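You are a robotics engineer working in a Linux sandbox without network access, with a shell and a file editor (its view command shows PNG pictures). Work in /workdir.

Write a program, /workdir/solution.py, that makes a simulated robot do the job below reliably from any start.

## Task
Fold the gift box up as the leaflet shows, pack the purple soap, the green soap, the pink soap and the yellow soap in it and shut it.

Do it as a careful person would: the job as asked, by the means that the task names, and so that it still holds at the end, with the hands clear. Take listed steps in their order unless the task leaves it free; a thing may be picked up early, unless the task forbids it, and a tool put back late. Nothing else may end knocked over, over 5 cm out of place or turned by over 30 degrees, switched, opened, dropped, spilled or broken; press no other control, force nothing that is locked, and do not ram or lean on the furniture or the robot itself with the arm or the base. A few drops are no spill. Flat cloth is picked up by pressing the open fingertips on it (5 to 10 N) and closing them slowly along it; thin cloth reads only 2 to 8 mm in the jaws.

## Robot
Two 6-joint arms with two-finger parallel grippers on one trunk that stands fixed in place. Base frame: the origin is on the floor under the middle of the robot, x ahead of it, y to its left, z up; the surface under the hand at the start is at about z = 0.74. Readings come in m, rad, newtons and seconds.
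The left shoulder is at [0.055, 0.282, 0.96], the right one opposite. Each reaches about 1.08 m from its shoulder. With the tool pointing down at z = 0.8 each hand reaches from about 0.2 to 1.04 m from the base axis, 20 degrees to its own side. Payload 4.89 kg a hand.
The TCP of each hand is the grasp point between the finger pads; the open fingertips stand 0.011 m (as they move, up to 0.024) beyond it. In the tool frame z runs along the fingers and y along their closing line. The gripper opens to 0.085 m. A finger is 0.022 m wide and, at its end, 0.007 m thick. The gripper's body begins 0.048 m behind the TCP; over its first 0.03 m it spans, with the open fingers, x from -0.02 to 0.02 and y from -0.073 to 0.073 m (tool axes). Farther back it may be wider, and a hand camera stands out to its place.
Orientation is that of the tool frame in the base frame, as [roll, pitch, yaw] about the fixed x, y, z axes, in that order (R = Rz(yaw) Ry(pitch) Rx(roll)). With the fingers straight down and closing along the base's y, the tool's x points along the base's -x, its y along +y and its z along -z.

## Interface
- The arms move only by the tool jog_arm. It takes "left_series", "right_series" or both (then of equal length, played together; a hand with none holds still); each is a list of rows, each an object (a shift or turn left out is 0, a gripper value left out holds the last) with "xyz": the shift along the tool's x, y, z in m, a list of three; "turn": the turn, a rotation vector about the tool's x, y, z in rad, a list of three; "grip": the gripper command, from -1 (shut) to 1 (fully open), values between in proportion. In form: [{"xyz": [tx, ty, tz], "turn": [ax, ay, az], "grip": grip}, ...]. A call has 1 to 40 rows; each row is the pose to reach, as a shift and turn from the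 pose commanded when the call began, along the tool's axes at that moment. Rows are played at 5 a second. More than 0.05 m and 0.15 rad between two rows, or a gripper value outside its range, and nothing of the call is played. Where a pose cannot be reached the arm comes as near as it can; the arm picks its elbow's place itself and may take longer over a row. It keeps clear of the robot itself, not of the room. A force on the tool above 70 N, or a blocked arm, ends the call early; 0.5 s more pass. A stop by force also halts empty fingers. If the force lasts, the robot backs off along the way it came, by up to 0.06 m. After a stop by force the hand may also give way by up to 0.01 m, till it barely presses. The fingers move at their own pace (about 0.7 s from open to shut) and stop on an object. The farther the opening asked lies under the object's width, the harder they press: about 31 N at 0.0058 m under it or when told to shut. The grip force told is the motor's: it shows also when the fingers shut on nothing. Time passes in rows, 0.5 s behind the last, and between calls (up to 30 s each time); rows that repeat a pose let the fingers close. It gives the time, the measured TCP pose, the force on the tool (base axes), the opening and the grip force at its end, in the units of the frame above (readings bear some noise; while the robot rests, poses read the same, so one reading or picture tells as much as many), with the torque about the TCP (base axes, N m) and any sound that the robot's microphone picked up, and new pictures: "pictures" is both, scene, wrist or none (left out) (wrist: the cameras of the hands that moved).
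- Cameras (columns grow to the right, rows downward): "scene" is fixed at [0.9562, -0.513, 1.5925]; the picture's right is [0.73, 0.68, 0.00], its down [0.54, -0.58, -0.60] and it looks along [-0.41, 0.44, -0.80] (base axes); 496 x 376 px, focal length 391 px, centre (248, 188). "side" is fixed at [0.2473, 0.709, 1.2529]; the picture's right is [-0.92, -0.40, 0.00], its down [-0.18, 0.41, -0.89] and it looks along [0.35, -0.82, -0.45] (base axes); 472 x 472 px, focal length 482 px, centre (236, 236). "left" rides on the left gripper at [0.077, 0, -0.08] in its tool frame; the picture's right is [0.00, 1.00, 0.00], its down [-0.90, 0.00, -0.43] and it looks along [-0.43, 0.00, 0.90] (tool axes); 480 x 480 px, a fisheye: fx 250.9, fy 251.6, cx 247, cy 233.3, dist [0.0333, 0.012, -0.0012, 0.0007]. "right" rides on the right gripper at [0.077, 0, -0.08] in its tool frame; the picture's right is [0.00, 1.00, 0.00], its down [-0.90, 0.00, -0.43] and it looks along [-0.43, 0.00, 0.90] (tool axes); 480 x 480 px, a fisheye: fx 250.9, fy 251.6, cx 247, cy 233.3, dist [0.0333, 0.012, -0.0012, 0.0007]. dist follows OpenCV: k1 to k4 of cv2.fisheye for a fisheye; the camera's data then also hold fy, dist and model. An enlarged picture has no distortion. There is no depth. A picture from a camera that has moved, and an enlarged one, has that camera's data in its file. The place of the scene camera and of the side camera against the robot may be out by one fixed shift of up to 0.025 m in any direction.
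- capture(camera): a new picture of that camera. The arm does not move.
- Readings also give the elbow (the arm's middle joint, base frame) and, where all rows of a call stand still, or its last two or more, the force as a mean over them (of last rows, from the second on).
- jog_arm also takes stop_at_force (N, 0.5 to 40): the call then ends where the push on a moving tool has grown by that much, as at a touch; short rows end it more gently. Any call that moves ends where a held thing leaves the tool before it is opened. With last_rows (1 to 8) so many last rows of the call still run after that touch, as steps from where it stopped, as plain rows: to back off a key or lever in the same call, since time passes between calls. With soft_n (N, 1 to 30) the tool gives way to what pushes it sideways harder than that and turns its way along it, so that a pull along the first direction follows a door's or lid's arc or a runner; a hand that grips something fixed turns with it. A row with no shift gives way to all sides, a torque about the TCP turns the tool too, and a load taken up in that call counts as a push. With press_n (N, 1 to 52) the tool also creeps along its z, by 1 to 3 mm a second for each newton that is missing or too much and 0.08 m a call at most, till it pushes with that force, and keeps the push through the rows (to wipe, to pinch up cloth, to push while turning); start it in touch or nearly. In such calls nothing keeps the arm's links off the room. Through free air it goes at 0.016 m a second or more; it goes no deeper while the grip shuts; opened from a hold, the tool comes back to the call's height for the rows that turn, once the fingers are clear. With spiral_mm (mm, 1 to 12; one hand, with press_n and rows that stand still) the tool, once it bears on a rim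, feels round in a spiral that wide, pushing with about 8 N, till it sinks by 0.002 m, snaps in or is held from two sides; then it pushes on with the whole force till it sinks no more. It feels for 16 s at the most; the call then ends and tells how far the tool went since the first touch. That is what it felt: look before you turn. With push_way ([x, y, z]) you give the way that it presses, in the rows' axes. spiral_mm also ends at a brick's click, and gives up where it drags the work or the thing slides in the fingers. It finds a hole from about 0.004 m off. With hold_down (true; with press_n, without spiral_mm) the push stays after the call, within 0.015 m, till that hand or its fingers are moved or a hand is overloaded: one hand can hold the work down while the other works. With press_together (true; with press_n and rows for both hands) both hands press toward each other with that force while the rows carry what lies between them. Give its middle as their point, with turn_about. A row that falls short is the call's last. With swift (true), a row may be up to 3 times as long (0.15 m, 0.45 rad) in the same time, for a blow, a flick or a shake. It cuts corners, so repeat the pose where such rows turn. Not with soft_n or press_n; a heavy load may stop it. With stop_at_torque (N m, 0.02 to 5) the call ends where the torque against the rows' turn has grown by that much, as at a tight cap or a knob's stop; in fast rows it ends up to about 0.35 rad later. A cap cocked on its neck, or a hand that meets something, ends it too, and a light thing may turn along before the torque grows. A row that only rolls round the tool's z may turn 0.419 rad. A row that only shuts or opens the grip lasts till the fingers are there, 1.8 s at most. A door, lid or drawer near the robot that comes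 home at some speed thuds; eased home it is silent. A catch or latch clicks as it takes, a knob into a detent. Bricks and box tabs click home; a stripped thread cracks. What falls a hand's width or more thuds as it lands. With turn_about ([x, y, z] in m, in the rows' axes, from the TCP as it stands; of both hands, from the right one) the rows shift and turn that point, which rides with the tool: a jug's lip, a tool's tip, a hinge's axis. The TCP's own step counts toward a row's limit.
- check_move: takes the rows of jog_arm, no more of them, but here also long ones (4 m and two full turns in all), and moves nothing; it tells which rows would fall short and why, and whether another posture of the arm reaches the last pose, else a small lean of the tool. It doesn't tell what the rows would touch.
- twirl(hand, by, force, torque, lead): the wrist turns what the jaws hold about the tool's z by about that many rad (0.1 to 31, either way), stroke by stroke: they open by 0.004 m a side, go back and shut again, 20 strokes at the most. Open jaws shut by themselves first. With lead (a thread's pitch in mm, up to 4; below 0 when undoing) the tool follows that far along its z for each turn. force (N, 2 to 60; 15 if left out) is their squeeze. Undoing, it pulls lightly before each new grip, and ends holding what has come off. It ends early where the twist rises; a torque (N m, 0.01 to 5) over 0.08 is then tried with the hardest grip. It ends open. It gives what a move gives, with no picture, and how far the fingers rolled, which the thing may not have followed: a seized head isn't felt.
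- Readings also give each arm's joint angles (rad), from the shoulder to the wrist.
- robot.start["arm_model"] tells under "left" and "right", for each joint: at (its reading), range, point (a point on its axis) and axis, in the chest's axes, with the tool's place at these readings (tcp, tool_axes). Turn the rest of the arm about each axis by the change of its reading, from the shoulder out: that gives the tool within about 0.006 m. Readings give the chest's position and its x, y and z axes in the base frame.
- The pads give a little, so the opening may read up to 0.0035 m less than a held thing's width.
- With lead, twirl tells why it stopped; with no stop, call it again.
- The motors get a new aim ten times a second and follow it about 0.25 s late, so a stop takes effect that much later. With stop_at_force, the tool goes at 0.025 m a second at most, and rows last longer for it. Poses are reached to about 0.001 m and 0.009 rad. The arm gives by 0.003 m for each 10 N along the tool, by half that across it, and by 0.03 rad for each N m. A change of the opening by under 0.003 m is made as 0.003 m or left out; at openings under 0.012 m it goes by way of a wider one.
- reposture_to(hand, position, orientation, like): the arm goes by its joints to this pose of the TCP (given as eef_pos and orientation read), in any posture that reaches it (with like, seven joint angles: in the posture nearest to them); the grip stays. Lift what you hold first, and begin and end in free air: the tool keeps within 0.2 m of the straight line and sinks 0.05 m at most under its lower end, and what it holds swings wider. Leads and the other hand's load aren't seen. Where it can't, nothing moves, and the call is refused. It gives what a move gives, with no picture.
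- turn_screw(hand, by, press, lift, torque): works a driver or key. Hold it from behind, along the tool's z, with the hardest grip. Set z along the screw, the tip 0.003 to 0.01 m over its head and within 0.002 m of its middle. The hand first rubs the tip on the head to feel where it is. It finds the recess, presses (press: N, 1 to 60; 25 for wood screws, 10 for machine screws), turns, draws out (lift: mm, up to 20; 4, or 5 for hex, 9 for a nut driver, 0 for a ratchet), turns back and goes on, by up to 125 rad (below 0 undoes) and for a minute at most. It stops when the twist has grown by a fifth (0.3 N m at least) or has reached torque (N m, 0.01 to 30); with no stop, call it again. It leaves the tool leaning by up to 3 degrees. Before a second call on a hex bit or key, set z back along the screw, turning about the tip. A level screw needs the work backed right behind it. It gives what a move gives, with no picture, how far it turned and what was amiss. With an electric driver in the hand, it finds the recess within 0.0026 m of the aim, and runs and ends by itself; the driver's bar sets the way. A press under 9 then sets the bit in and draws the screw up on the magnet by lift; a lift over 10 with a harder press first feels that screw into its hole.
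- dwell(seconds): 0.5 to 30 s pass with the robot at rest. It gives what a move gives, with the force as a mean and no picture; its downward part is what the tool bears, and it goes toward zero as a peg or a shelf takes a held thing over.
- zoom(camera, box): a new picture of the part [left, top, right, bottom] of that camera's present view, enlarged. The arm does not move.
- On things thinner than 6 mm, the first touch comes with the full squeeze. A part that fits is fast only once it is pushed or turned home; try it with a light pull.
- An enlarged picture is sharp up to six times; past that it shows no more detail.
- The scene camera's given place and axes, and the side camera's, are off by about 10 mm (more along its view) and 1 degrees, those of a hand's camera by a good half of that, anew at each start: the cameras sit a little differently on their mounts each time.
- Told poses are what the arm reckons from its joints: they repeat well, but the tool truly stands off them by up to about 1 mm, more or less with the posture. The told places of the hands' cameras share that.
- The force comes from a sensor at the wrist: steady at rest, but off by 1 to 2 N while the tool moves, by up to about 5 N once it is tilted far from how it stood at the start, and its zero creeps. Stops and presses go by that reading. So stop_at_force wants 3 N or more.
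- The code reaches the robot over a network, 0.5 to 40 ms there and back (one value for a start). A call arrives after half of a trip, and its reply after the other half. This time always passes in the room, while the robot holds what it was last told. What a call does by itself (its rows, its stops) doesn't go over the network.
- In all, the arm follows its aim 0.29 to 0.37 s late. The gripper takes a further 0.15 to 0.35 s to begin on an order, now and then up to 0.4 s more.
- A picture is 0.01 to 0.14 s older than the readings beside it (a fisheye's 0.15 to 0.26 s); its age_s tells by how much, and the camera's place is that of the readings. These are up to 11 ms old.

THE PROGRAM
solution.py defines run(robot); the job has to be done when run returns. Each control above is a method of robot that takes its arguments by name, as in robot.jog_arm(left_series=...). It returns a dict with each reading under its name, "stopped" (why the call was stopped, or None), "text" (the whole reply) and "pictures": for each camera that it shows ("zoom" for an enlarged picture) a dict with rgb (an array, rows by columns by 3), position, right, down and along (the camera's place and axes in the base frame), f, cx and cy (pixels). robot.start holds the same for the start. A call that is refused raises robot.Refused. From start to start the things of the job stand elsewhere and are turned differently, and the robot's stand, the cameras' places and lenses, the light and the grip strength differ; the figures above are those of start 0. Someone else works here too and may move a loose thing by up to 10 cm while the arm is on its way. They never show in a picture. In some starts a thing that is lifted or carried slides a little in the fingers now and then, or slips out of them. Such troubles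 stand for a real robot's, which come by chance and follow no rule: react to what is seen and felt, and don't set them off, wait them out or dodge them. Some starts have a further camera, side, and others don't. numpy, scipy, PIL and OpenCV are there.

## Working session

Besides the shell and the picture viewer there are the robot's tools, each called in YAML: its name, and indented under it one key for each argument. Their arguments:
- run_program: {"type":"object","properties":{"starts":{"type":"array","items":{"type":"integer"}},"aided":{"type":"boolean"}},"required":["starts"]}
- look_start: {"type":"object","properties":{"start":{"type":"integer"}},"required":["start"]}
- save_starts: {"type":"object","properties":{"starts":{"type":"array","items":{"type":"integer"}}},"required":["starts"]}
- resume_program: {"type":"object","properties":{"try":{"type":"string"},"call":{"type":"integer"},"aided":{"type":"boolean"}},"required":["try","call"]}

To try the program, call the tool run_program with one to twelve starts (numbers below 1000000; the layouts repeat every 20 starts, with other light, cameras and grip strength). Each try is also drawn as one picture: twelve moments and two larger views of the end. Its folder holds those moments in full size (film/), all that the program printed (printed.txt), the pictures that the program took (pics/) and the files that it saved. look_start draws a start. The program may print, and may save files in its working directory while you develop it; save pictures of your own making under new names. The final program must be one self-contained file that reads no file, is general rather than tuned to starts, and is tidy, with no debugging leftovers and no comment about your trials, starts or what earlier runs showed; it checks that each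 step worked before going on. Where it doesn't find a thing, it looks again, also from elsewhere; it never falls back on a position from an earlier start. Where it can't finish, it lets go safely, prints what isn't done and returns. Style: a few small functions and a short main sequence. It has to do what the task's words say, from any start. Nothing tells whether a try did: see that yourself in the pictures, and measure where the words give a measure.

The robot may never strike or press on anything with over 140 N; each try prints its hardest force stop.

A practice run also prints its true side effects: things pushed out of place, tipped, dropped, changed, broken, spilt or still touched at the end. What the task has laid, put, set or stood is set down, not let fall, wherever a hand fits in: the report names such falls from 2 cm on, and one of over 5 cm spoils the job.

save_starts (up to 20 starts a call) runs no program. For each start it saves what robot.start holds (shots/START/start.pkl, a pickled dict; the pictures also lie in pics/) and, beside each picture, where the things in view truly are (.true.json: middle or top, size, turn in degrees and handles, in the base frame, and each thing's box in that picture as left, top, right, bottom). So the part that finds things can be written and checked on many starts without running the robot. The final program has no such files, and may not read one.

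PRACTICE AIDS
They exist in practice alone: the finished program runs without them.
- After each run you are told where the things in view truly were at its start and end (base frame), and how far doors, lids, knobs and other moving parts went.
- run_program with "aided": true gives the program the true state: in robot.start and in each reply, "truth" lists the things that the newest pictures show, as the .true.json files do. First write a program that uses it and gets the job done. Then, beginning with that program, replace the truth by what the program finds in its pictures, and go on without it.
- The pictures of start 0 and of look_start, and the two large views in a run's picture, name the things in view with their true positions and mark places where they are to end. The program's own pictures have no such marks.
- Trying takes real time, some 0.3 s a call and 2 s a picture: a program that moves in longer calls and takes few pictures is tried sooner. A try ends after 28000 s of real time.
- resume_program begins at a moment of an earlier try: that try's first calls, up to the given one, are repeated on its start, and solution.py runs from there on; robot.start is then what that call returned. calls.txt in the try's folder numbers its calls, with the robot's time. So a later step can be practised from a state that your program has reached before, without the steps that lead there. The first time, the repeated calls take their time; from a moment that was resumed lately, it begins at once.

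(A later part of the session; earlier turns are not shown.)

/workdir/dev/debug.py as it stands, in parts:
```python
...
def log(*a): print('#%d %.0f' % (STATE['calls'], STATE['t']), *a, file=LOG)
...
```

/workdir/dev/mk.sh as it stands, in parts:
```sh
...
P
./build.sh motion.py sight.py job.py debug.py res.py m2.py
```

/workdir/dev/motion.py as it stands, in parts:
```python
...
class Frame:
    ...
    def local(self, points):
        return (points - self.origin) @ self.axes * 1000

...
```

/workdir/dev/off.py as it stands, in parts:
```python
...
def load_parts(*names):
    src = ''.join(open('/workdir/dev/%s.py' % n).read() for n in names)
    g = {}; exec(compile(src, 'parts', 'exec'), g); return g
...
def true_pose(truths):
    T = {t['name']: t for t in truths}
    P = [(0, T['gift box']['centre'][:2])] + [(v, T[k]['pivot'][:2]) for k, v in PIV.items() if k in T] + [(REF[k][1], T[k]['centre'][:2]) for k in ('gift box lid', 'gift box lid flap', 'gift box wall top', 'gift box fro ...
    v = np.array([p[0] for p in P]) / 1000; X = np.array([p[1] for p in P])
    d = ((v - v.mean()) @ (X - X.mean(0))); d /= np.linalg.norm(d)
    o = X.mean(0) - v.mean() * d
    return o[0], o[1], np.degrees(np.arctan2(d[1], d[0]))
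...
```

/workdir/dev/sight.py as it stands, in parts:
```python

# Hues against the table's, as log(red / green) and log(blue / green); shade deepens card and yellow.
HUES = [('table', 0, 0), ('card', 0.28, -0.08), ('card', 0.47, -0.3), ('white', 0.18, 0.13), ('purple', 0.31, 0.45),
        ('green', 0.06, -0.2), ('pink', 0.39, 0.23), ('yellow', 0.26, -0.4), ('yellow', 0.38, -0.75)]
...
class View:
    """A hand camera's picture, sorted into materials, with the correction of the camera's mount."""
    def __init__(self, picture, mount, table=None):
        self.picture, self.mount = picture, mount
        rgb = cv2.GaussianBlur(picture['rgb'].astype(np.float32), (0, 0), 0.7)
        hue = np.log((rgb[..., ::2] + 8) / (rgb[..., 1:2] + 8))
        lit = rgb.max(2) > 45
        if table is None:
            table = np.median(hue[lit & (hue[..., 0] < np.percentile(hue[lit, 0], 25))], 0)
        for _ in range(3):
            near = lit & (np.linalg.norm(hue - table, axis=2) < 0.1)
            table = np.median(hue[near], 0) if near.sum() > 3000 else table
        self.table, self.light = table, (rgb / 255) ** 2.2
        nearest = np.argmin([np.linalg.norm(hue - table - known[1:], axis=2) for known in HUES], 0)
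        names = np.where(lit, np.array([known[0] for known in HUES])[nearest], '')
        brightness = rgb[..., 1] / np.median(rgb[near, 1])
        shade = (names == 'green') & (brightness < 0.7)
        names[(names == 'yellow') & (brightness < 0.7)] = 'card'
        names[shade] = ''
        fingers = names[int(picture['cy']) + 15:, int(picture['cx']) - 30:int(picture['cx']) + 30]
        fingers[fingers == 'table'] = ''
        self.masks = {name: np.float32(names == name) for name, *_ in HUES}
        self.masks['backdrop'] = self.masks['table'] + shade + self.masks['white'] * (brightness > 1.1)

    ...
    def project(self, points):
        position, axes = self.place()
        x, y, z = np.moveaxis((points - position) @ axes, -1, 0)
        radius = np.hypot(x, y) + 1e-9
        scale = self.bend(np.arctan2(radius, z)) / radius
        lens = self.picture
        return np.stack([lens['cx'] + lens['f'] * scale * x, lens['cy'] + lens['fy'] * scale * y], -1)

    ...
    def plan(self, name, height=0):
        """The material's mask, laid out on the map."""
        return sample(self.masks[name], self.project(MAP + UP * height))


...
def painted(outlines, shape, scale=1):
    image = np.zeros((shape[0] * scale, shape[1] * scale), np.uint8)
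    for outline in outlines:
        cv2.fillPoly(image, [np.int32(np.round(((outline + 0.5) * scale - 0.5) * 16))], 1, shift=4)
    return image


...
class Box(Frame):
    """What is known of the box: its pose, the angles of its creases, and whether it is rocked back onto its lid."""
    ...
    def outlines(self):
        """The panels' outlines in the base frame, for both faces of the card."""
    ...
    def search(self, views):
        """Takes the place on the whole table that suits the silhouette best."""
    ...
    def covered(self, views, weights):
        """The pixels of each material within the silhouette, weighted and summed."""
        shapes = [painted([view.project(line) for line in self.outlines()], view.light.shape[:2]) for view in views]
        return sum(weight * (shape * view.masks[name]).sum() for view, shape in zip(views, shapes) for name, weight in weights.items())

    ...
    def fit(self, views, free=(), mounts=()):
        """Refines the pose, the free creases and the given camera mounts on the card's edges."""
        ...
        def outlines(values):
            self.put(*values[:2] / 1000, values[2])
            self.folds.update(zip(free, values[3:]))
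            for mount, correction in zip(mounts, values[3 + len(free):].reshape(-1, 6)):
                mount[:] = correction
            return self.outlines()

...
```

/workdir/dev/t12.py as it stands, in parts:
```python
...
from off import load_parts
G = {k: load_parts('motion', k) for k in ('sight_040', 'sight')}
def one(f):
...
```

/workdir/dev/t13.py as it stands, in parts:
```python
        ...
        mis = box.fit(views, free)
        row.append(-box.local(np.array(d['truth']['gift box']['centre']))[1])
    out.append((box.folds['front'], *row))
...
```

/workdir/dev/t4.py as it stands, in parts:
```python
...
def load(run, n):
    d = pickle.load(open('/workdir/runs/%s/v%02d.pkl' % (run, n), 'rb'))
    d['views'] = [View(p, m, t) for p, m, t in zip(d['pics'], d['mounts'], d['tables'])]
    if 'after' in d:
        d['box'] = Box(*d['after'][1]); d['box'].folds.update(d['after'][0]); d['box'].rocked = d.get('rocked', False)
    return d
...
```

View /workdir/dev/t.png

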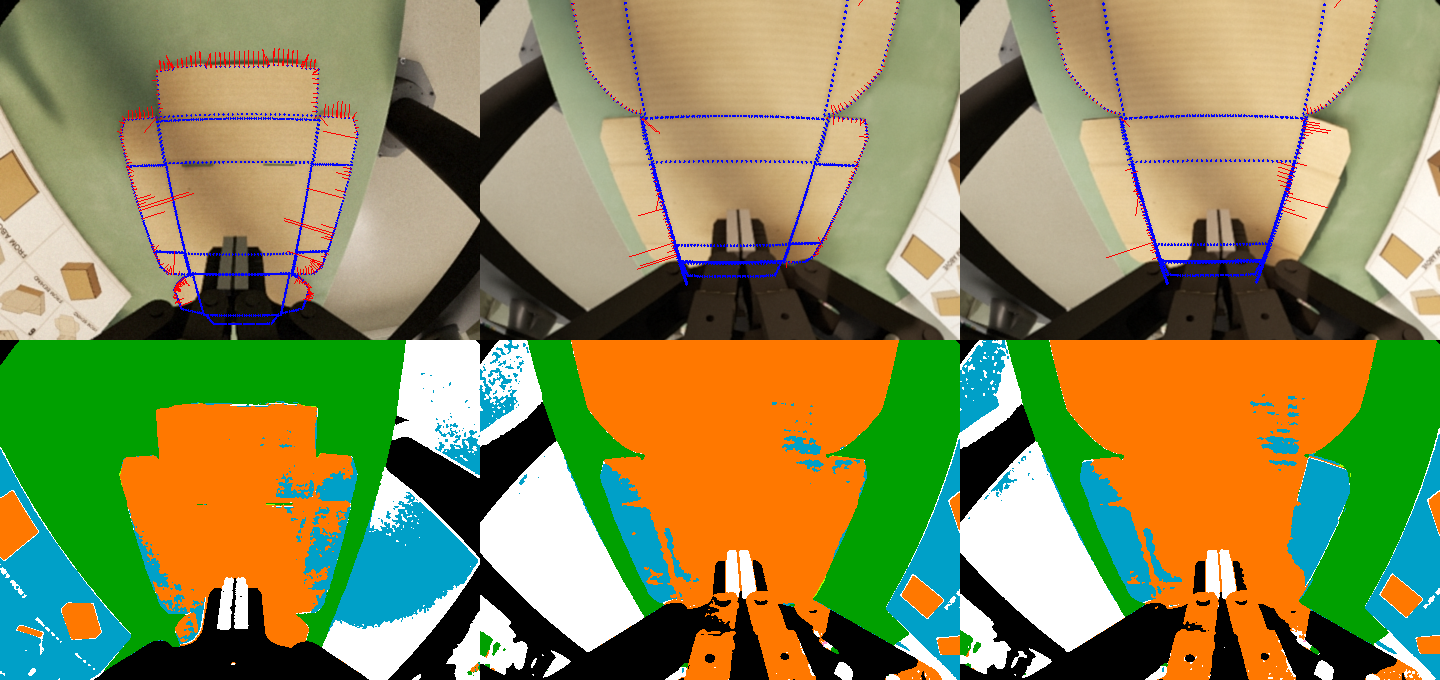

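save_starts:
  starts: [200,201,202,203,204,205,206,207,208,209,210,211,212,213,214,215,216,217,218,219]

```text
shots/200: start.pkl, pics/000_scene.true.json, pics/000_right.true.json, pics/000_left.true.json, pics/000_side.true.json
shots/201: start.pkl, pics/000_scene.true.json, pics/000_right.true.json, pics/000_left.true.json, pics/000_side.true.json
shots/202: start.pkl, pics/000_scene.true.json, pics/000_right.true.json, pics/000_left.true.json, pics/000_side.true.json
shots/203: start.pkl, pics/000_scene.true.json, pics/000_right.true.json, pics/000_left.true.json, pics/000_side.true.json
shots/204: start.pkl, pics/000_scene.true.json, pics/000_right.true.json, pics/000_left.true.json, pics/000_side.true.json
shots/205: start.pkl, pics/000_scene.true.json, pics/000_right.true.json, pics/000_left.true.json, pics/000_side.true.json
shots/206: start.pkl, pics/000_scene.true.json, pics/000_right.true.json, pics/000_left.true.json, pics/000_side.true.json
shots/207: start.pkl, pics/000_scene.true.json, pics/000_right.true.json, pics/000_left.true.json, pics/000_side.true.json
shots/208: start.pkl, pics/000_scene.true.json, pics/000_right.true.json, pics/000_left.true.json, pics/000_side.true.json
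shots/209: start.pkl, pics/000_scene.true.json, pics/000_right.true.json, pics/000_left.true.json, pics/000_side.true.json
shots/210: start.pkl, pics/000_scene.true.json, pics/000_right.true.json, pics/000_left.true.json, pics/000_side.true.json
shots/211: start.pkl, pics/000_scene.true.json, pics/000_right.true.json, pics/000_left.true.json, pics/000_side.true.json
shots/212: start.pkl, pics/000_scene.true.json, pics/000_right.true.json, pics/000_left.true.json, pics/000_side.true.json
shots/213: start.pkl, pics/000_scene.true.json, pics/000_right.true.json, pics/000_left.true.json, pics/000_side.true.json
shots/214: start.pkl, pics/000_scene.true.json, pics/000_right.true.json, pics/000_left.true.json, pics/000_side.true.json
shots/215: start.pkl, pics/000_scene.true.json, pics/000_right.true.json, pics/000_left.true.json, pics/000_side.true.json
shots/216: start.pkl, pics/000_scene.true.json, pics/000_right.true.json, pics/000_left.true.json, pics/000_side.true.json
shots/217: start.pkl, pics/000_scene.true.json, pics/000_right.true.json, pics/000_left.true.json, pics/000_side.true.json
shots/218: start.pkl, pics/000_scene.true.json, pics/000_right.true.json, pics/000_left.true.json, pics/000_side.true.json
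shots/219: start.pkl, pics/000_scene.true.json, pics/000_right.true.json, pics/000_left.true.json, pics/000_side.true.json
```

```bash
cd /workdir; ls shots | tr '\n' ' '; ls shots/200 shots/200/pics
```

```text
0 1 10 11 12 13 14 15 16 17 18 19 2 200 201 202 203 204 205 206 207 208 209 210 211 212 213 214 215 216 217 218 219 3 4 5 6 7 8 9 shots/200:
pics
start.pkl

shots/200/pics:
000_left.json
000_left.png
000_left.true.json
000_right.json
000_right.png
000_right.true.json
000_scene.json
000_scene.png
000_scene.true.json
000_side.json
000_side.png
000_side.true.json
```

save_starts:
  starts: [220,221,222,223,224,225,226,227,228,229,230,231,232,233,234,235,236,237,238,239]

```text
shots/220: start.pkl, pics/000_scene.true.json, pics/000_right.true.json, pics/000_left.true.json, pics/000_side.true.json
shots/221: start.pkl, pics/000_scene.true.json, pics/000_right.true.json, pics/000_left.true.json, pics/000_side.true.json
shots/222: start.pkl, pics/000_scene.true.json, pics/000_right.true.json, pics/000_left.true.json, pics/000_side.true.json
shots/223: start.pkl, pics/000_scene.true.json, pics/000_right.true.json, pics/000_left.true.json, pics/000_side.true.json
shots/224: start.pkl, pics/000_scene.true.json, pics/000_right.true.json, pics/000_left.true.json, pics/000_side.true.json
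shots/225: start.pkl, pics/000_scene.true.json, pics/000_right.true.json, pics/000_left.true.json, pics/000_side.true.json
shots/226: start.pkl, pics/000_scene.true.json, pics/000_right.true.json, pics/000_left.true.json, pics/000_side.true.json
shots/227: start.pkl, pics/000_scene.true.json, pics/000_right.true.json, pics/000_left.true.json, pics/000_side.true.json
shots/228: start.pkl, pics/000_scene.true.json, pics/000_right.true.json, pics/000_left.true.json, pics/000_side.true.json
shots/229: start.pkl, pics/000_scene.true.json, pics/000_right.true.json, pics/000_left.true.json, pics/000_side.true.json
shots/230: start.pkl, pics/000_scene.true.json, pics/000_right.true.json, pics/000_left.true.json, pics/000_side.true.json
shots/231: start.pkl, pics/000_scene.true.json, pics/000_right.true.json, pics/000_left.true.json, pics/000_side.true.json
shots/232: start.pkl, pics/000_scene.true.json, pics/000_right.true.json, pics/000_left.true.json, pics/000_side.true.json
shots/233: start.pkl, pics/000_scene.true.json, pics/000_right.true.json, pics/000_left.true.json, pics/000_side.true.json
shots/234: start.pkl, pics/000_scene.true.json, pics/000_right.true.json, pics/000_left.true.json, pics/000_side.true.json
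shots/235: start.pkl, pics/000_scene.true.json, pics/000_right.true.json, pics/000_left.true.json, pics/000_side.true.json
shots/236: start.pkl, pics/000_scene.true.json, pics/000_right.true.json, pics/000_left.true.json, pics/000_side.true.json
shots/237: start.pkl, pics/000_scene.true.json, pics/000_right.true.json, pics/000_left.true.json, pics/000_side.true.json
shots/238: start.pkl, pics/000_scene.true.json, pics/000_right.true.json, pics/000_left.true.json, pics/000_side.true.json
shots/239: start.pkl, pics/000_scene.true.json, pics/000_right.true.json, pics/000_left.true.json, pics/000_side.true.json
```

save_starts:
  starts: [240,241,242,243,244,245,246,247,248,249,250,251,252,253,254,255,256,257,258,259]

```text
shots/240: start.pkl, pics/000_scene.true.json, pics/000_right.true.json, pics/000_left.true.json, pics/000_side.true.json
shots/241: start.pkl, pics/000_scene.true.json, pics/000_right.true.json, pics/000_left.true.json, pics/000_side.true.json
shots/242: start.pkl, pics/000_scene.true.json, pics/000_right.true.json, pics/000_left.true.json, pics/000_side.true.json
shots/243: start.pkl, pics/000_scene.true.json, pics/000_right.true.json, pics/000_left.true.json, pics/000_side.true.json
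shots/244: start.pkl, pics/000_scene.true.json, pics/000_right.true.json, pics/000_left.true.json, pics/000_side.true.json
shots/245: start.pkl, pics/000_scene.true.json, pics/000_right.true.json, pics/000_left.true.json, pics/000_side.true.json
shots/246: start.pkl, pics/000_scene.true.json, pics/000_right.true.json, pics/000_left.true.json, pics/000_side.true.json
shots/247: start.pkl, pics/000_scene.true.json, pics/000_right.true.json, pics/000_left.true.json, pics/000_side.true.json
shots/248: start.pkl, pics/000_scene.true.json, pics/000_right.true.json, pics/000_left.true.json, pics/000_side.true.json
shots/249: start.pkl, pics/000_scene.true.json, pics/000_right.true.json, pics/000_left.true.json, pics/000_side.true.json
shots/250: start.pkl, pics/000_scene.true.json, pics/000_right.true.json, pics/000_left.true.json, pics/000_side.true.json
shots/251: start.pkl, pics/000_scene.true.json, pics/000_right.true.json, pics/000_left.true.json, pics/000_side.true.json
shots/252: start.pkl, pics/000_scene.true.json, pics/000_right.true.json, pics/000_left.true.json, pics/000_side.true.json
shots/253: start.pkl, pics/000_scene.true.json, pics/000_right.true.json, pics/000_left.true.json, pics/000_side.true.json
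shots/254: start.pkl, pics/000_scene.true.json, pics/000_right.true.json, pics/000_left.true.json, pics/000_side.true.json
shots/255: start.pkl, pics/000_scene.true.json, pics/000_right.true.json, pics/000_left.true.json, pics/000_side.true.json
shots/256: start.pkl, pics/000_scene.true.json, pics/000_right.true.json, pics/000_left.true.json, pics/000_side.true.json
shots/257: start.pkl, pics/000_scene.true.json, pics/000_right.true.json, pics/000_left.true.json, pics/000_side.true.json
shots/258: start.pkl, pics/000_scene.true.json, pics/000_right.true.json, pics/000_left.true.json, pics/000_side.true.json
shots/259: start.pkl, pics/000_scene.true.json, pics/000_right.true.json, pics/000_left.true.json, pics/000_side.true.json
```

```bash
cd /workdir/dev && cat > t15.py <<'E'
from t4 import *
import glob, json
import matplotlib; matplotlib.use('Agg'); import matplotlib.pyplot as plt
E
python3 -c "import matplotlib" ; cat > t15.py <<'E'
# per picture: hue of card (bright / mid / dim), and of bright non-table background, against the table's hue
from t4 import *
import glob, json
def hues(v):
    rgb = cv2.GaussianBlur(v.picture['rgb'].astype(np.float32), (0, 0), 0.7)
    hue = np.log((rgb[..., ::2] + 8) / (rgb[..., 1:2] + 8)) - v.table
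    return rgb, hue, rgb[..., 1] / np.median(rgb[np.linalg.norm(hue, axis=2) < 0.1, 1])
H = {k: np.zeros((3, 100, 120)) for k in ('card', 'out')}
rows = []
for f in sorted(glob.glob('/workdir/runs/0[34][5790]_start*/v*.pkl'))[::2]:
    d = pickle.load(open(f, 'rb'))
    if 'after' not in d or 'gift box' not in d['truth'] or d['after'][0]['top']: continue
    if f.find('start136') > 0: d['after'][0].update({('side', 1): 0, ('side', -1): 0})
    box = Box(*d['after'][1]); box.folds.update(d['after'][0])
    for p, m, t in zip(d['pics'], d['mounts'], d.get('tables', [None] * 20)):
        v = View(p, m, t); rgb, hue, br = hues(v)
        sh = painted([v.project(l) for l in box.outlines()], (480, 480))
        ok = rgb.max(2) > 45; ok[240:] = False
        for k, mask in (('card', cv2.erode(sh, np.ones((9, 9))) > 0), ('out', cv2.dilate(sh, np.ones((15, 15))) == 0)):
            for i, (lo, hi) in enumerate(((0, 0.7), (0.7, 1.1), (1.1, 9))):
                mm = mask & ok & (br >= lo) & (br < hi)
                H[k][i] += np.histogram2d(hue[mm, 1], hue[mm, 0], (100, 120), ((-0.6, 0.4), (-0.3, 0.9)))[0]
pickle.dump(H, open('t15.pkl', 'wb'))
ims = []
for i in range(3):
    im = np.zeros((100, 120, 3)); im[..., 2] = np.log10(H['card'][i] + 1) / 5.5; im[..., 1] = im[..., 0] = np.log10(H['out'][i] + 1) / 5.5
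    im = cv2.resize(np.uint8(np.clip(im, 0, 1) * 255), None, fx=5, fy=5, interpolation=cv2.INTER_NEAREST)
    for x in np.arange(-0.2, 0.9, 0.2): cv2.putText(im, '%.1f' % x, (int((x + 0.3) * 500) - 12, 495), 0, 0.4, (255, 255, 255))
    for y in np.arange(-0.5, 0.4, 0.1): cv2.putText(im, '%.1f' % y, (0, int((y + 0.6) * 500) + 4), 0, 0.4, (255, 255, 255))
    for n, x, y in HUES: cv2.putText(im, '+' + n, (int((x + 0.3) * 500) - 5, int((y + 0.6) * 500) + 4), 0, 0.45, (0, 255, 255))
    ims.append(im)
cv2.imwrite('t.png', np.hstack(ims))
E
python3 t15.py
```

```text
Traceback (most recent call last):
  File "<string>", line 1, in <module>
    import matplotlib
ModuleNotFoundError: No module named 'matplotlib'
```

View /workdir/dev/t.png

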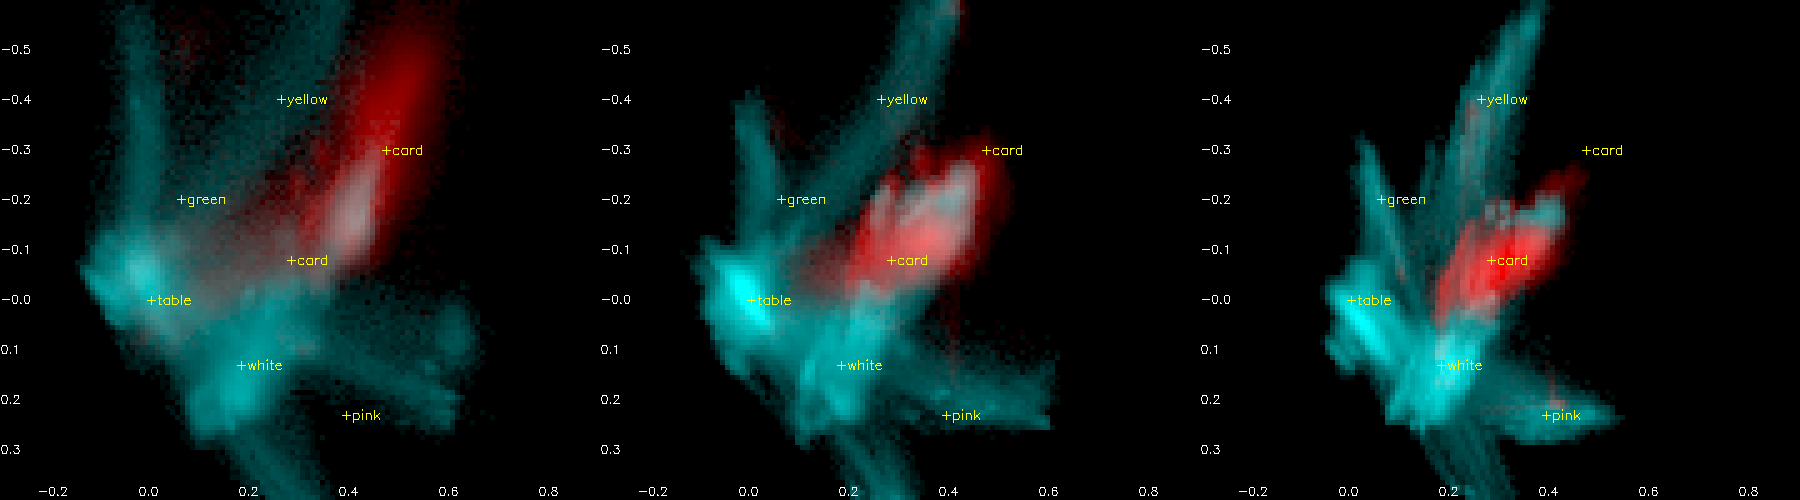

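```bash
cd /workdir/dev && cp sight.py sight_045.py && python3 - <<'P'
s = open('sight.py').read()
old = s[s.index("# Hues against"):s.index("CELL =")]
new = '''# Hues against the table's, as log(red / green) and log(blue / green). Shade deepens a hue and bright light pales it.
HUES = [('table', 0, 0), ('glare', 0.09, 0.13), ('white', 0.2, 0.13), ('card', 0.24, -0.01), ('card', 0.3, -0.1),
        ('card', 0.47, -0.3), ('purple', 0.31, 0.45), ('green', 0.06, -0.2), ('pink', 0.39, 0.23),
        ('yellow', 0.26, -0.4), ('yellow', 0.38, -0.75)]
'''
s = s.replace(old, new).replace("self.masks['white'] * (brightness > 1.1)", "self.masks['glare'] * (brightness > 0.9)")
open('sight.py', 'w').write(s)
P
cat > t16.py <<'E'
import sys, glob, pickle, json, numpy as np, cv2
from off import load_parts, true_pose
np.set_printoptions(suppress=True, precision=2, linewidth=200)
G = {k: load_parts('motion', k) for k in ('sight_045', 'sight')}
rows = {k: [] for k in G}; names = []
for d in sorted(glob.glob('/workdir/shots/*')):
    s = pickle.load(open(d + '/start.pkl', 'rb'))
    T = []
    for c in ('scene', 'left', 'right', 'side'):
        try: j = json.load(open(d + '/pics/000_%s.true.json' % c)); T += j if isinstance(j, list) else j.get('things', j.get('truth'))
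        except FileNotFoundError: pass
    pose = true_pose(T)
    for hand in ('left', 'right'):
        for k, g in G.items():
            v = g['View'](s['pictures'][hand], np.zeros(6)); box = g['Box'](*pose)
            sh = g['painted']([v.project(l) for l in box.outlines()], (480, 480))
            ok = v.picture['rgb'].max(2) > 60; ok[270:] = False
            soaps = {}
            for t in T:
                if t['name'] == 'soap':
                    m = np.zeros((480, 480), np.uint8); cv2.circle(m, np.int32(v.project(np.array(t['centre']))).tolist(), 30, 1, -1); ok &= m == 0
            a = (cv2.erode(sh, np.ones((13, 13))) > 0) & ok
            b = (cv2.dilate(sh, np.ones((41, 41))) > cv2.dilate(sh, np.ones((15, 15)))) & ok
            if a.sum() < 500: break
            rows[k].append((v.masks['card'][a].mean(), v.masks['backdrop'][a].mean(), v.masks['card'][b].mean(), v.masks['backdrop'][b].mean()))
        else: names.append(d.split('/')[-1] + hand[0])
for k in G:
    A = np.array(rows[k]); print(k, len(A))
    for i, sg, n in ((0, 1, 'card as card'), (1, -1, 'card as backdrop'), (2, -1, 'ring as card'), (3, 1, 'ring as backdrop')):
        o = np.argsort(sg * A[:, i])[:6]; print('  ', n, ' '.join('%s:%.2f' % (names[j], A[j, i]) for j in o))
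E
python3 t16.py
```

```text
sight_045 160
   card as card 242l:0.81 242r:0.94 210r:0.96 210l:0.97 205r:0.98 212l:0.98
   card as backdrop 242l:0.19 242r:0.06 210r:0.04 210l:0.03 205r:0.02 212l:0.02
   ring as card 232r:0.39 228r:0.15 231l:0.14 11r:0.13 248l:0.10 238r:0.10
   ring as backdrop 232r:0.47 218l:0.48 8r:0.48 252l:0.50 212l:0.53 258l:0.53
sight 160
   card as card 6r:1.00 16r:1.00 249l:1.00 242r:1.00 234l:1.00 229l:1.00
   card as backdrop 6r:0.00 6l:0.00 210l:0.00 4l:0.00 249l:0.00 16r:0.00
   ring as card 232r:0.53 218l:0.36 228r:0.35 12l:0.31 258l:0.30 8r:0.29
   ring as backdrop 12r:0.41 232r:0.42 218l:0.43 212r:0.45 258l:0.48 8r:0.48
```

```bash
cd /workdir/dev && cat > t17.py <<'E'
# replays find_things on the saved survey and skim views
import sys, glob, pickle, numpy as np
from multiprocessing import Pool
from off import load_parts, true_pose
np.set_printoptions(suppress=True, precision=1, linewidth=200)
G = {k: load_parts('motion', k, 'job') for k in ('sight_045', 'sight')}
def one(f):
    d = pickle.load(open(f, 'rb')); out = []
    for k, g in G.items():
        mounts = [np.zeros(6), np.zeros(6)]; views = []
        for i, p in enumerate(d['pics']): views.append(g['View'](p, mounts[i % 2], views[i % 2].table if i > 1 else None))
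        if not np.allclose(d['mounts'][0], d['mounts'][6]):
            for i in range(6, 10): views[i].mount = mounts[(i + 1) % 2]
        box = g['Box'](0.6, 0, -90); box.search(views[2:4])
        soaps = np.array([g['spot_soap'](views[:6], c)[:2] for c in g['SOAPS']]) * 1000
        bare = sum(v.plan('table') for v in views[:6]) > 0.5
        home = g['work_place'](box, bare)
        mis = box.fit(views, (), mounts)
        out.append((np.array([len(mis), 100 * np.median(np.abs(mis)), box.covered(views, {'table': 1}) / 10, *-box.local(np.array(d['truth']['gift box']['centre']))[:2], home.origin[0] * 1000]), soaps))
    return f[14:-8], out
if __name__ == '__main__':
    with Pool(2) as p: R = p.map(one, sorted(glob.glob('/workdir/runs/0[34][590]_start*/v00.pkl')))
    for n, (a, b) in R:
        if np.abs(a[0] - b[0])[3:].max() > 1 or np.abs(a[1] - b[1]).max() > 8 or b[0][0] < 0.9 * a[0][0]: print(n, a[0], b[0], np.abs(a[1] - b[1]).max())
    for i in (0, 1): A = np.array([r[1][i][0] for r in R]); print(len(A), A.mean(0), A.min(0), A.max(0))
E
OMP_NUM_THREADS=1 python3 t17.py; sed -i "s/'sight_040'/'sight_045'/; s/Pool(4)/Pool(2)/; s/if 'after' not in d or/if 'after' not in d or (d['after'][0]['top'] and d['after'][0]['back'] and 'start1' in f and len(f.split('start')[1].split('\/')[0]) == 3) or/" t12.py; OMP_NUM_THREADS=1 python3 t12.py '04[05]' | cut -c1-200
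```

```text
sight_045 528 n [ 97.  97. 103. 104. 106. 107.] m [0.97 1.01 1.04 1.07 1.3  1.33] x [444. 445. 457. 473. 487. 501.]
   err rms [1.01 1.04] p99 [2.67 2.57]
sight 528 n [ 94.  96. 102. 103. 106. 107.] m [0.87 0.9  0.95 1.   1.21 1.34] x [330. 348. 356. 359. 381. 413.]
   err rms [0.97 0.98] p99 [2.46 2.47]
040_start11/v62 ('back', 'lid') [197.    0.4 142.    0.3   2.1 -89.9  32.8  -0.2] [193.    0.4  74.    0.3   2.1 -89.9  27.9   9.9]
040_start12/v50 ('back', 'lid') [184.    0.4 139.   -0.1  -0.1 -89.4  30.9   4.5] [175.    0.3  85.   -0.1  -0.1 -89.4  28.9  10.1]
040_start13/v19 (('side', -1), ('side', 1), ('ear', 1, 1), ('ear', -1, 1), ('ear', -1, -1), ('ear', 1, -1)) [198.    0.3 140.    0.5   0.2  92.4  86.5  85.8  87.7  86.3  84.9  95.8] [198.    0.3  39. 
040_start14/v16 (('side', -1), ('side', 1), ('ear', 1, 1), ('ear', -1, 1), ('ear', -1, -1), ('ear', 1, -1)) [199.    0.4 151.    2.4   1.  -87.   86.9  84.8  88.8  88.7  81.7  94.4] [198.    0.4  87. 
040_start15/v28 ('front', 'inner') [164.    0.4  42.    0.6   4.8 -86.4  47.7  22.1] [247.    0.3  43.   -0.5   1.7 -86.4  50.3  17.6]
040_start15/v29 ('front', 'inner') [149.    0.4 133.    4.7   5.9 -85.8  46.5  38.9] [191.    0.4  39.    0.5   0.8 -86.4  52.5  20. ]
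040_start17/v23 ('flap',) [196.    0.3  31.    0.7  -0.1 -88.8  47.3] [196.    0.2   0.    0.7  -0.  -88.8  42. ]
040_start17/v30 ('flap',) [164.    0.3  65.   -0.1  -7.8 -88.6  60.9] [161.    0.3  54.   -0.3  -7.5 -88.6  55.2]
040_start19/v19 (('side', -1), ('side', 1), ('ear', 1, 1), ('ear', -1, 1), ('ear', -1, -1), ('ear', 1, -1)) [203.    0.3 227.   -1.   -0.4 -87.8  87.1  85.6  87.   93.6  93.9  93.8] [204.    0.3 178. 
045_start122/v18 (('side', -1), ('side', 1), ('ear', 1, 1), ('ear', -1, 1), ('ear', -1, -1), ('ear', 1, -1)) [194.    0.4 200.   -0.2   0.9 -90.4  86.5  84.4  88.3  85.8  83.1  94.6] [193.    0.3 104.
045_start124/v23 (('side', -1), ('side', 1), ('ear', 1, 1), ('ear', -1, 1), ('ear', -1, -1), ('ear', 1, -1)) [198.    0.4 187.    1.    1.9 -87.   86.3  84.4  87.   84.2  83.3  94.3] [197.    0.4  40.
045_start130/v28 ('flap',) [158.    0.3  25.    1.9  -0.3 -86.9  55.7] [175.    0.3   2.    1.7  -0.  -87.1  31.2]
045_start136/v04 (('side', -1), ('side', 1)) [173.    0.2 427.    2.6   0.5  89.8   0.7 109.5] [219.    0.2 219.    1.5   0.7  90.1  -0.9  -0.1]
045_start136/v05 (('side', -1),) [131.    0.2 277.    2.    1.1  90.1 112.4] [121.    0.2 197.    1.7   1.1  90.1  30.5]
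045_start136/v06 (('side', 1),) [191.    0.4 128.    1.6  -0.4  90.3 111.3] [198.    0.2  48.    1.   -0.4  90.4  -0.6]
045_start136/v07 (('side', 1),) [159.    0.4 167.    1.4  -0.4  90.3 111.6] [209.    0.3  48.    0.8  -0.5  90.3  -0.6]
045_start136/v08 (('side', 1),) [161.    0.3 122.    2.   -0.4  90.4 111.8] [214.    0.2  60.    1.3  -0.4  90.4  -1.1]
045_start136/v09 (('side', 1),) [158.    0.3 162.    2.   -0.3  90.4 111.7] [210.    0.3  88.    1.3  -0.2  90.4  -0.7]
045_start138/v20 (('side', -1), ('side', 1), ('ear', 1, 1), ('ear', -1, 1), ('ear', -1, -1), ('ear', 1, -1)) [190.    0.4 274.   -1.2  -0.2 -88.8  86.5  85.1  87.7  92.3  94.4  93.3] [192.    0.4  88.multiprocessing.pool.RemoteTraceback: 
"""
Traceback (most recent call last):
  File "/workdir/dev/t17.py", line 12, in one
    if not np.allclose(d['mounts'][0], d['mounts'][6]):
                                       ~~~~~~~~~~~^^^
IndexError: list index out of range
"""

The above exception was the direct cause of the following exception:

Traceback (most recent call last):
  File "/workdir/dev/t17.py", line 22, in <module>
    with Pool(2) as p: R = p.map(one, sorted(glob.glob('/workdir/runs/0[34][590]_start*/v00.pkl')))
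                           ~~~~~^^^^^^^^^^^^^^^^^^^^^^^^^^^^^^^^^^^^^^^^^^^^^^^^^^^^^^^^^^^^^^^^^^^
IndexError: list index out of range
```

```bash
cd /workdir; ls dev; wc -l dev/*.py; cat dev/mk.sh dev/build.sh dev/lg.sh
```

```text
all0.png
all1.png
base.py
blank.png
build.sh
calib.pkl
debug.py
e1.py
e10.py
e11.py
e12.py
e13.py
e14.py
e15.py
e16.py
e17.py
e18.py
e19.py
e2.py
e3.py
e4.py
e5.py
e6.py
e7.py
e8.py
e9.py
err.py
fold.py
geom.py
inject.py
job.py
job_035.py
job_039.py
job_040.py
last.sh
leaf.png
lg.sh
lib.py
m1.py
m2.py
mk.sh
motion.py
off.py
ortho.png
pose.py
res.py
sight.py
sight_040.py
sight_045.py
stats.py
t.png
t1.py
t10.pkl
t10.py
t11.py
t12.pkl
t12.py
t13.py
t14.py
t15.pkl
t15.py
t16.py
t17.py
t2.png
t2.py
t3.py
t4.py
t5.py
t6.py
t7.py
t8.py
t9.py
truth.py
view.py
    30 dev/base.py
    57 dev/debug.py
    36 dev/e1.py
    36 dev/e10.py
    17 dev/e11.py
    12 dev/e12.py
    21 dev/e13.py
    40 dev/e14.py
    22 dev/e15.py
    77 dev/e16.py
    71 dev/e17.py
    26 dev/e18.py
    14 dev/e19.py
    23 dev/e2.py
    26 dev/e3.py
    34 dev/e4.py
    30 dev/e5.py
    25 dev/e6.py
    44 dev/e7.py
    24 dev/e8.py
    28 dev/e9.py
     1 dev/err.py
   114 dev/fold.py
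    20 dev/geom.py
    19 dev/inject.py
   588 dev/job.py
   503 dev/job_035.py
   530 dev/job_039.py
   591 dev/job_040.py
   135 dev/lib.py
    16 dev/m1.py
    23 dev/m2.py
   189 dev/motion.py
    16 dev/off.py
     2 dev/pose.py
     2 dev/res.py
   246 dev/sight.py
   241 dev/sight_040.py
   245 dev/sight_045.py
    36 dev/stats.py
    12 dev/t1.py
    25 dev/t10.py
    11 dev/t11.py
    26 dev/t12.py
    19 dev/t13.py
    10 dev/t14.py
    32 dev/t15.py
    30 dev/t16.py
    25 dev/t17.py
    19 dev/t2.py
    18 dev/t3.py
    25 dev/t4.py
    44 dev/t5.py
    15 dev/t6.py
    16 dev/t7.py
     7 dev/t8.py
    11 dev/t9.py
    18 dev/truth.py
    19 dev/view.py
  4592 total
#!/bin/bash
# mk.sh [RUN STEP [LASTSTEP]]: build the dev program, optionally for resuming
cd /workdir/dev
python3 - "$@" <<'P'
import sys, pickle
a = sys.argv[1:]
if a:
    b = open('/workdir/runs/%s/%s.pkl' % (a[0], a[1]), 'rb').read(); print('resume', a[0], 'call', pickle.loads(b)[-1])
    open('res.py', 'w').write('\nRESUME = %r\n' % ((a[1], b, a[2] if len(a) > 2 else None),))
else: open('res.py', 'w').write('\nRESUME = None\n')
P
./build.sh motion.py sight.py job.py debug.py res.py m2.py
#!/bin/bash
cd /workdir/dev; cat "$@" > ../solution.py; python3 -m py_compile ../solution.py
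#!/bin/bash
# lg.sh RUN "STARTS" [FROMSTEP [TOSTEP]]: logs of a batch from a step on
cd /workdir
for s in $2; do d=runs/$1_start$s; echo "== $d"; grep '!!\|BAD\|NONE' <(sed "/===== ${3:-clear}/,\$d" $d/log.txt) | cut -c1-150; sed -n "/===== ${3:-clear}/,/===== ${4:-zzz}/p" $d/log.txt | grep -v " hold \| edge " | sed -E 's/  */ /g; s/gap //; s/\[ /[/g; s/ [LR][BF]E=(8[5-9]|9[0-2])\??//g; s/ [LR]S=(8[3-9]|90)\??//g; s/FW=(89|90)\?? IW=(89|90)\??//; s/ WT=(89|90|91)\??//' | cut -c1-170; done
```

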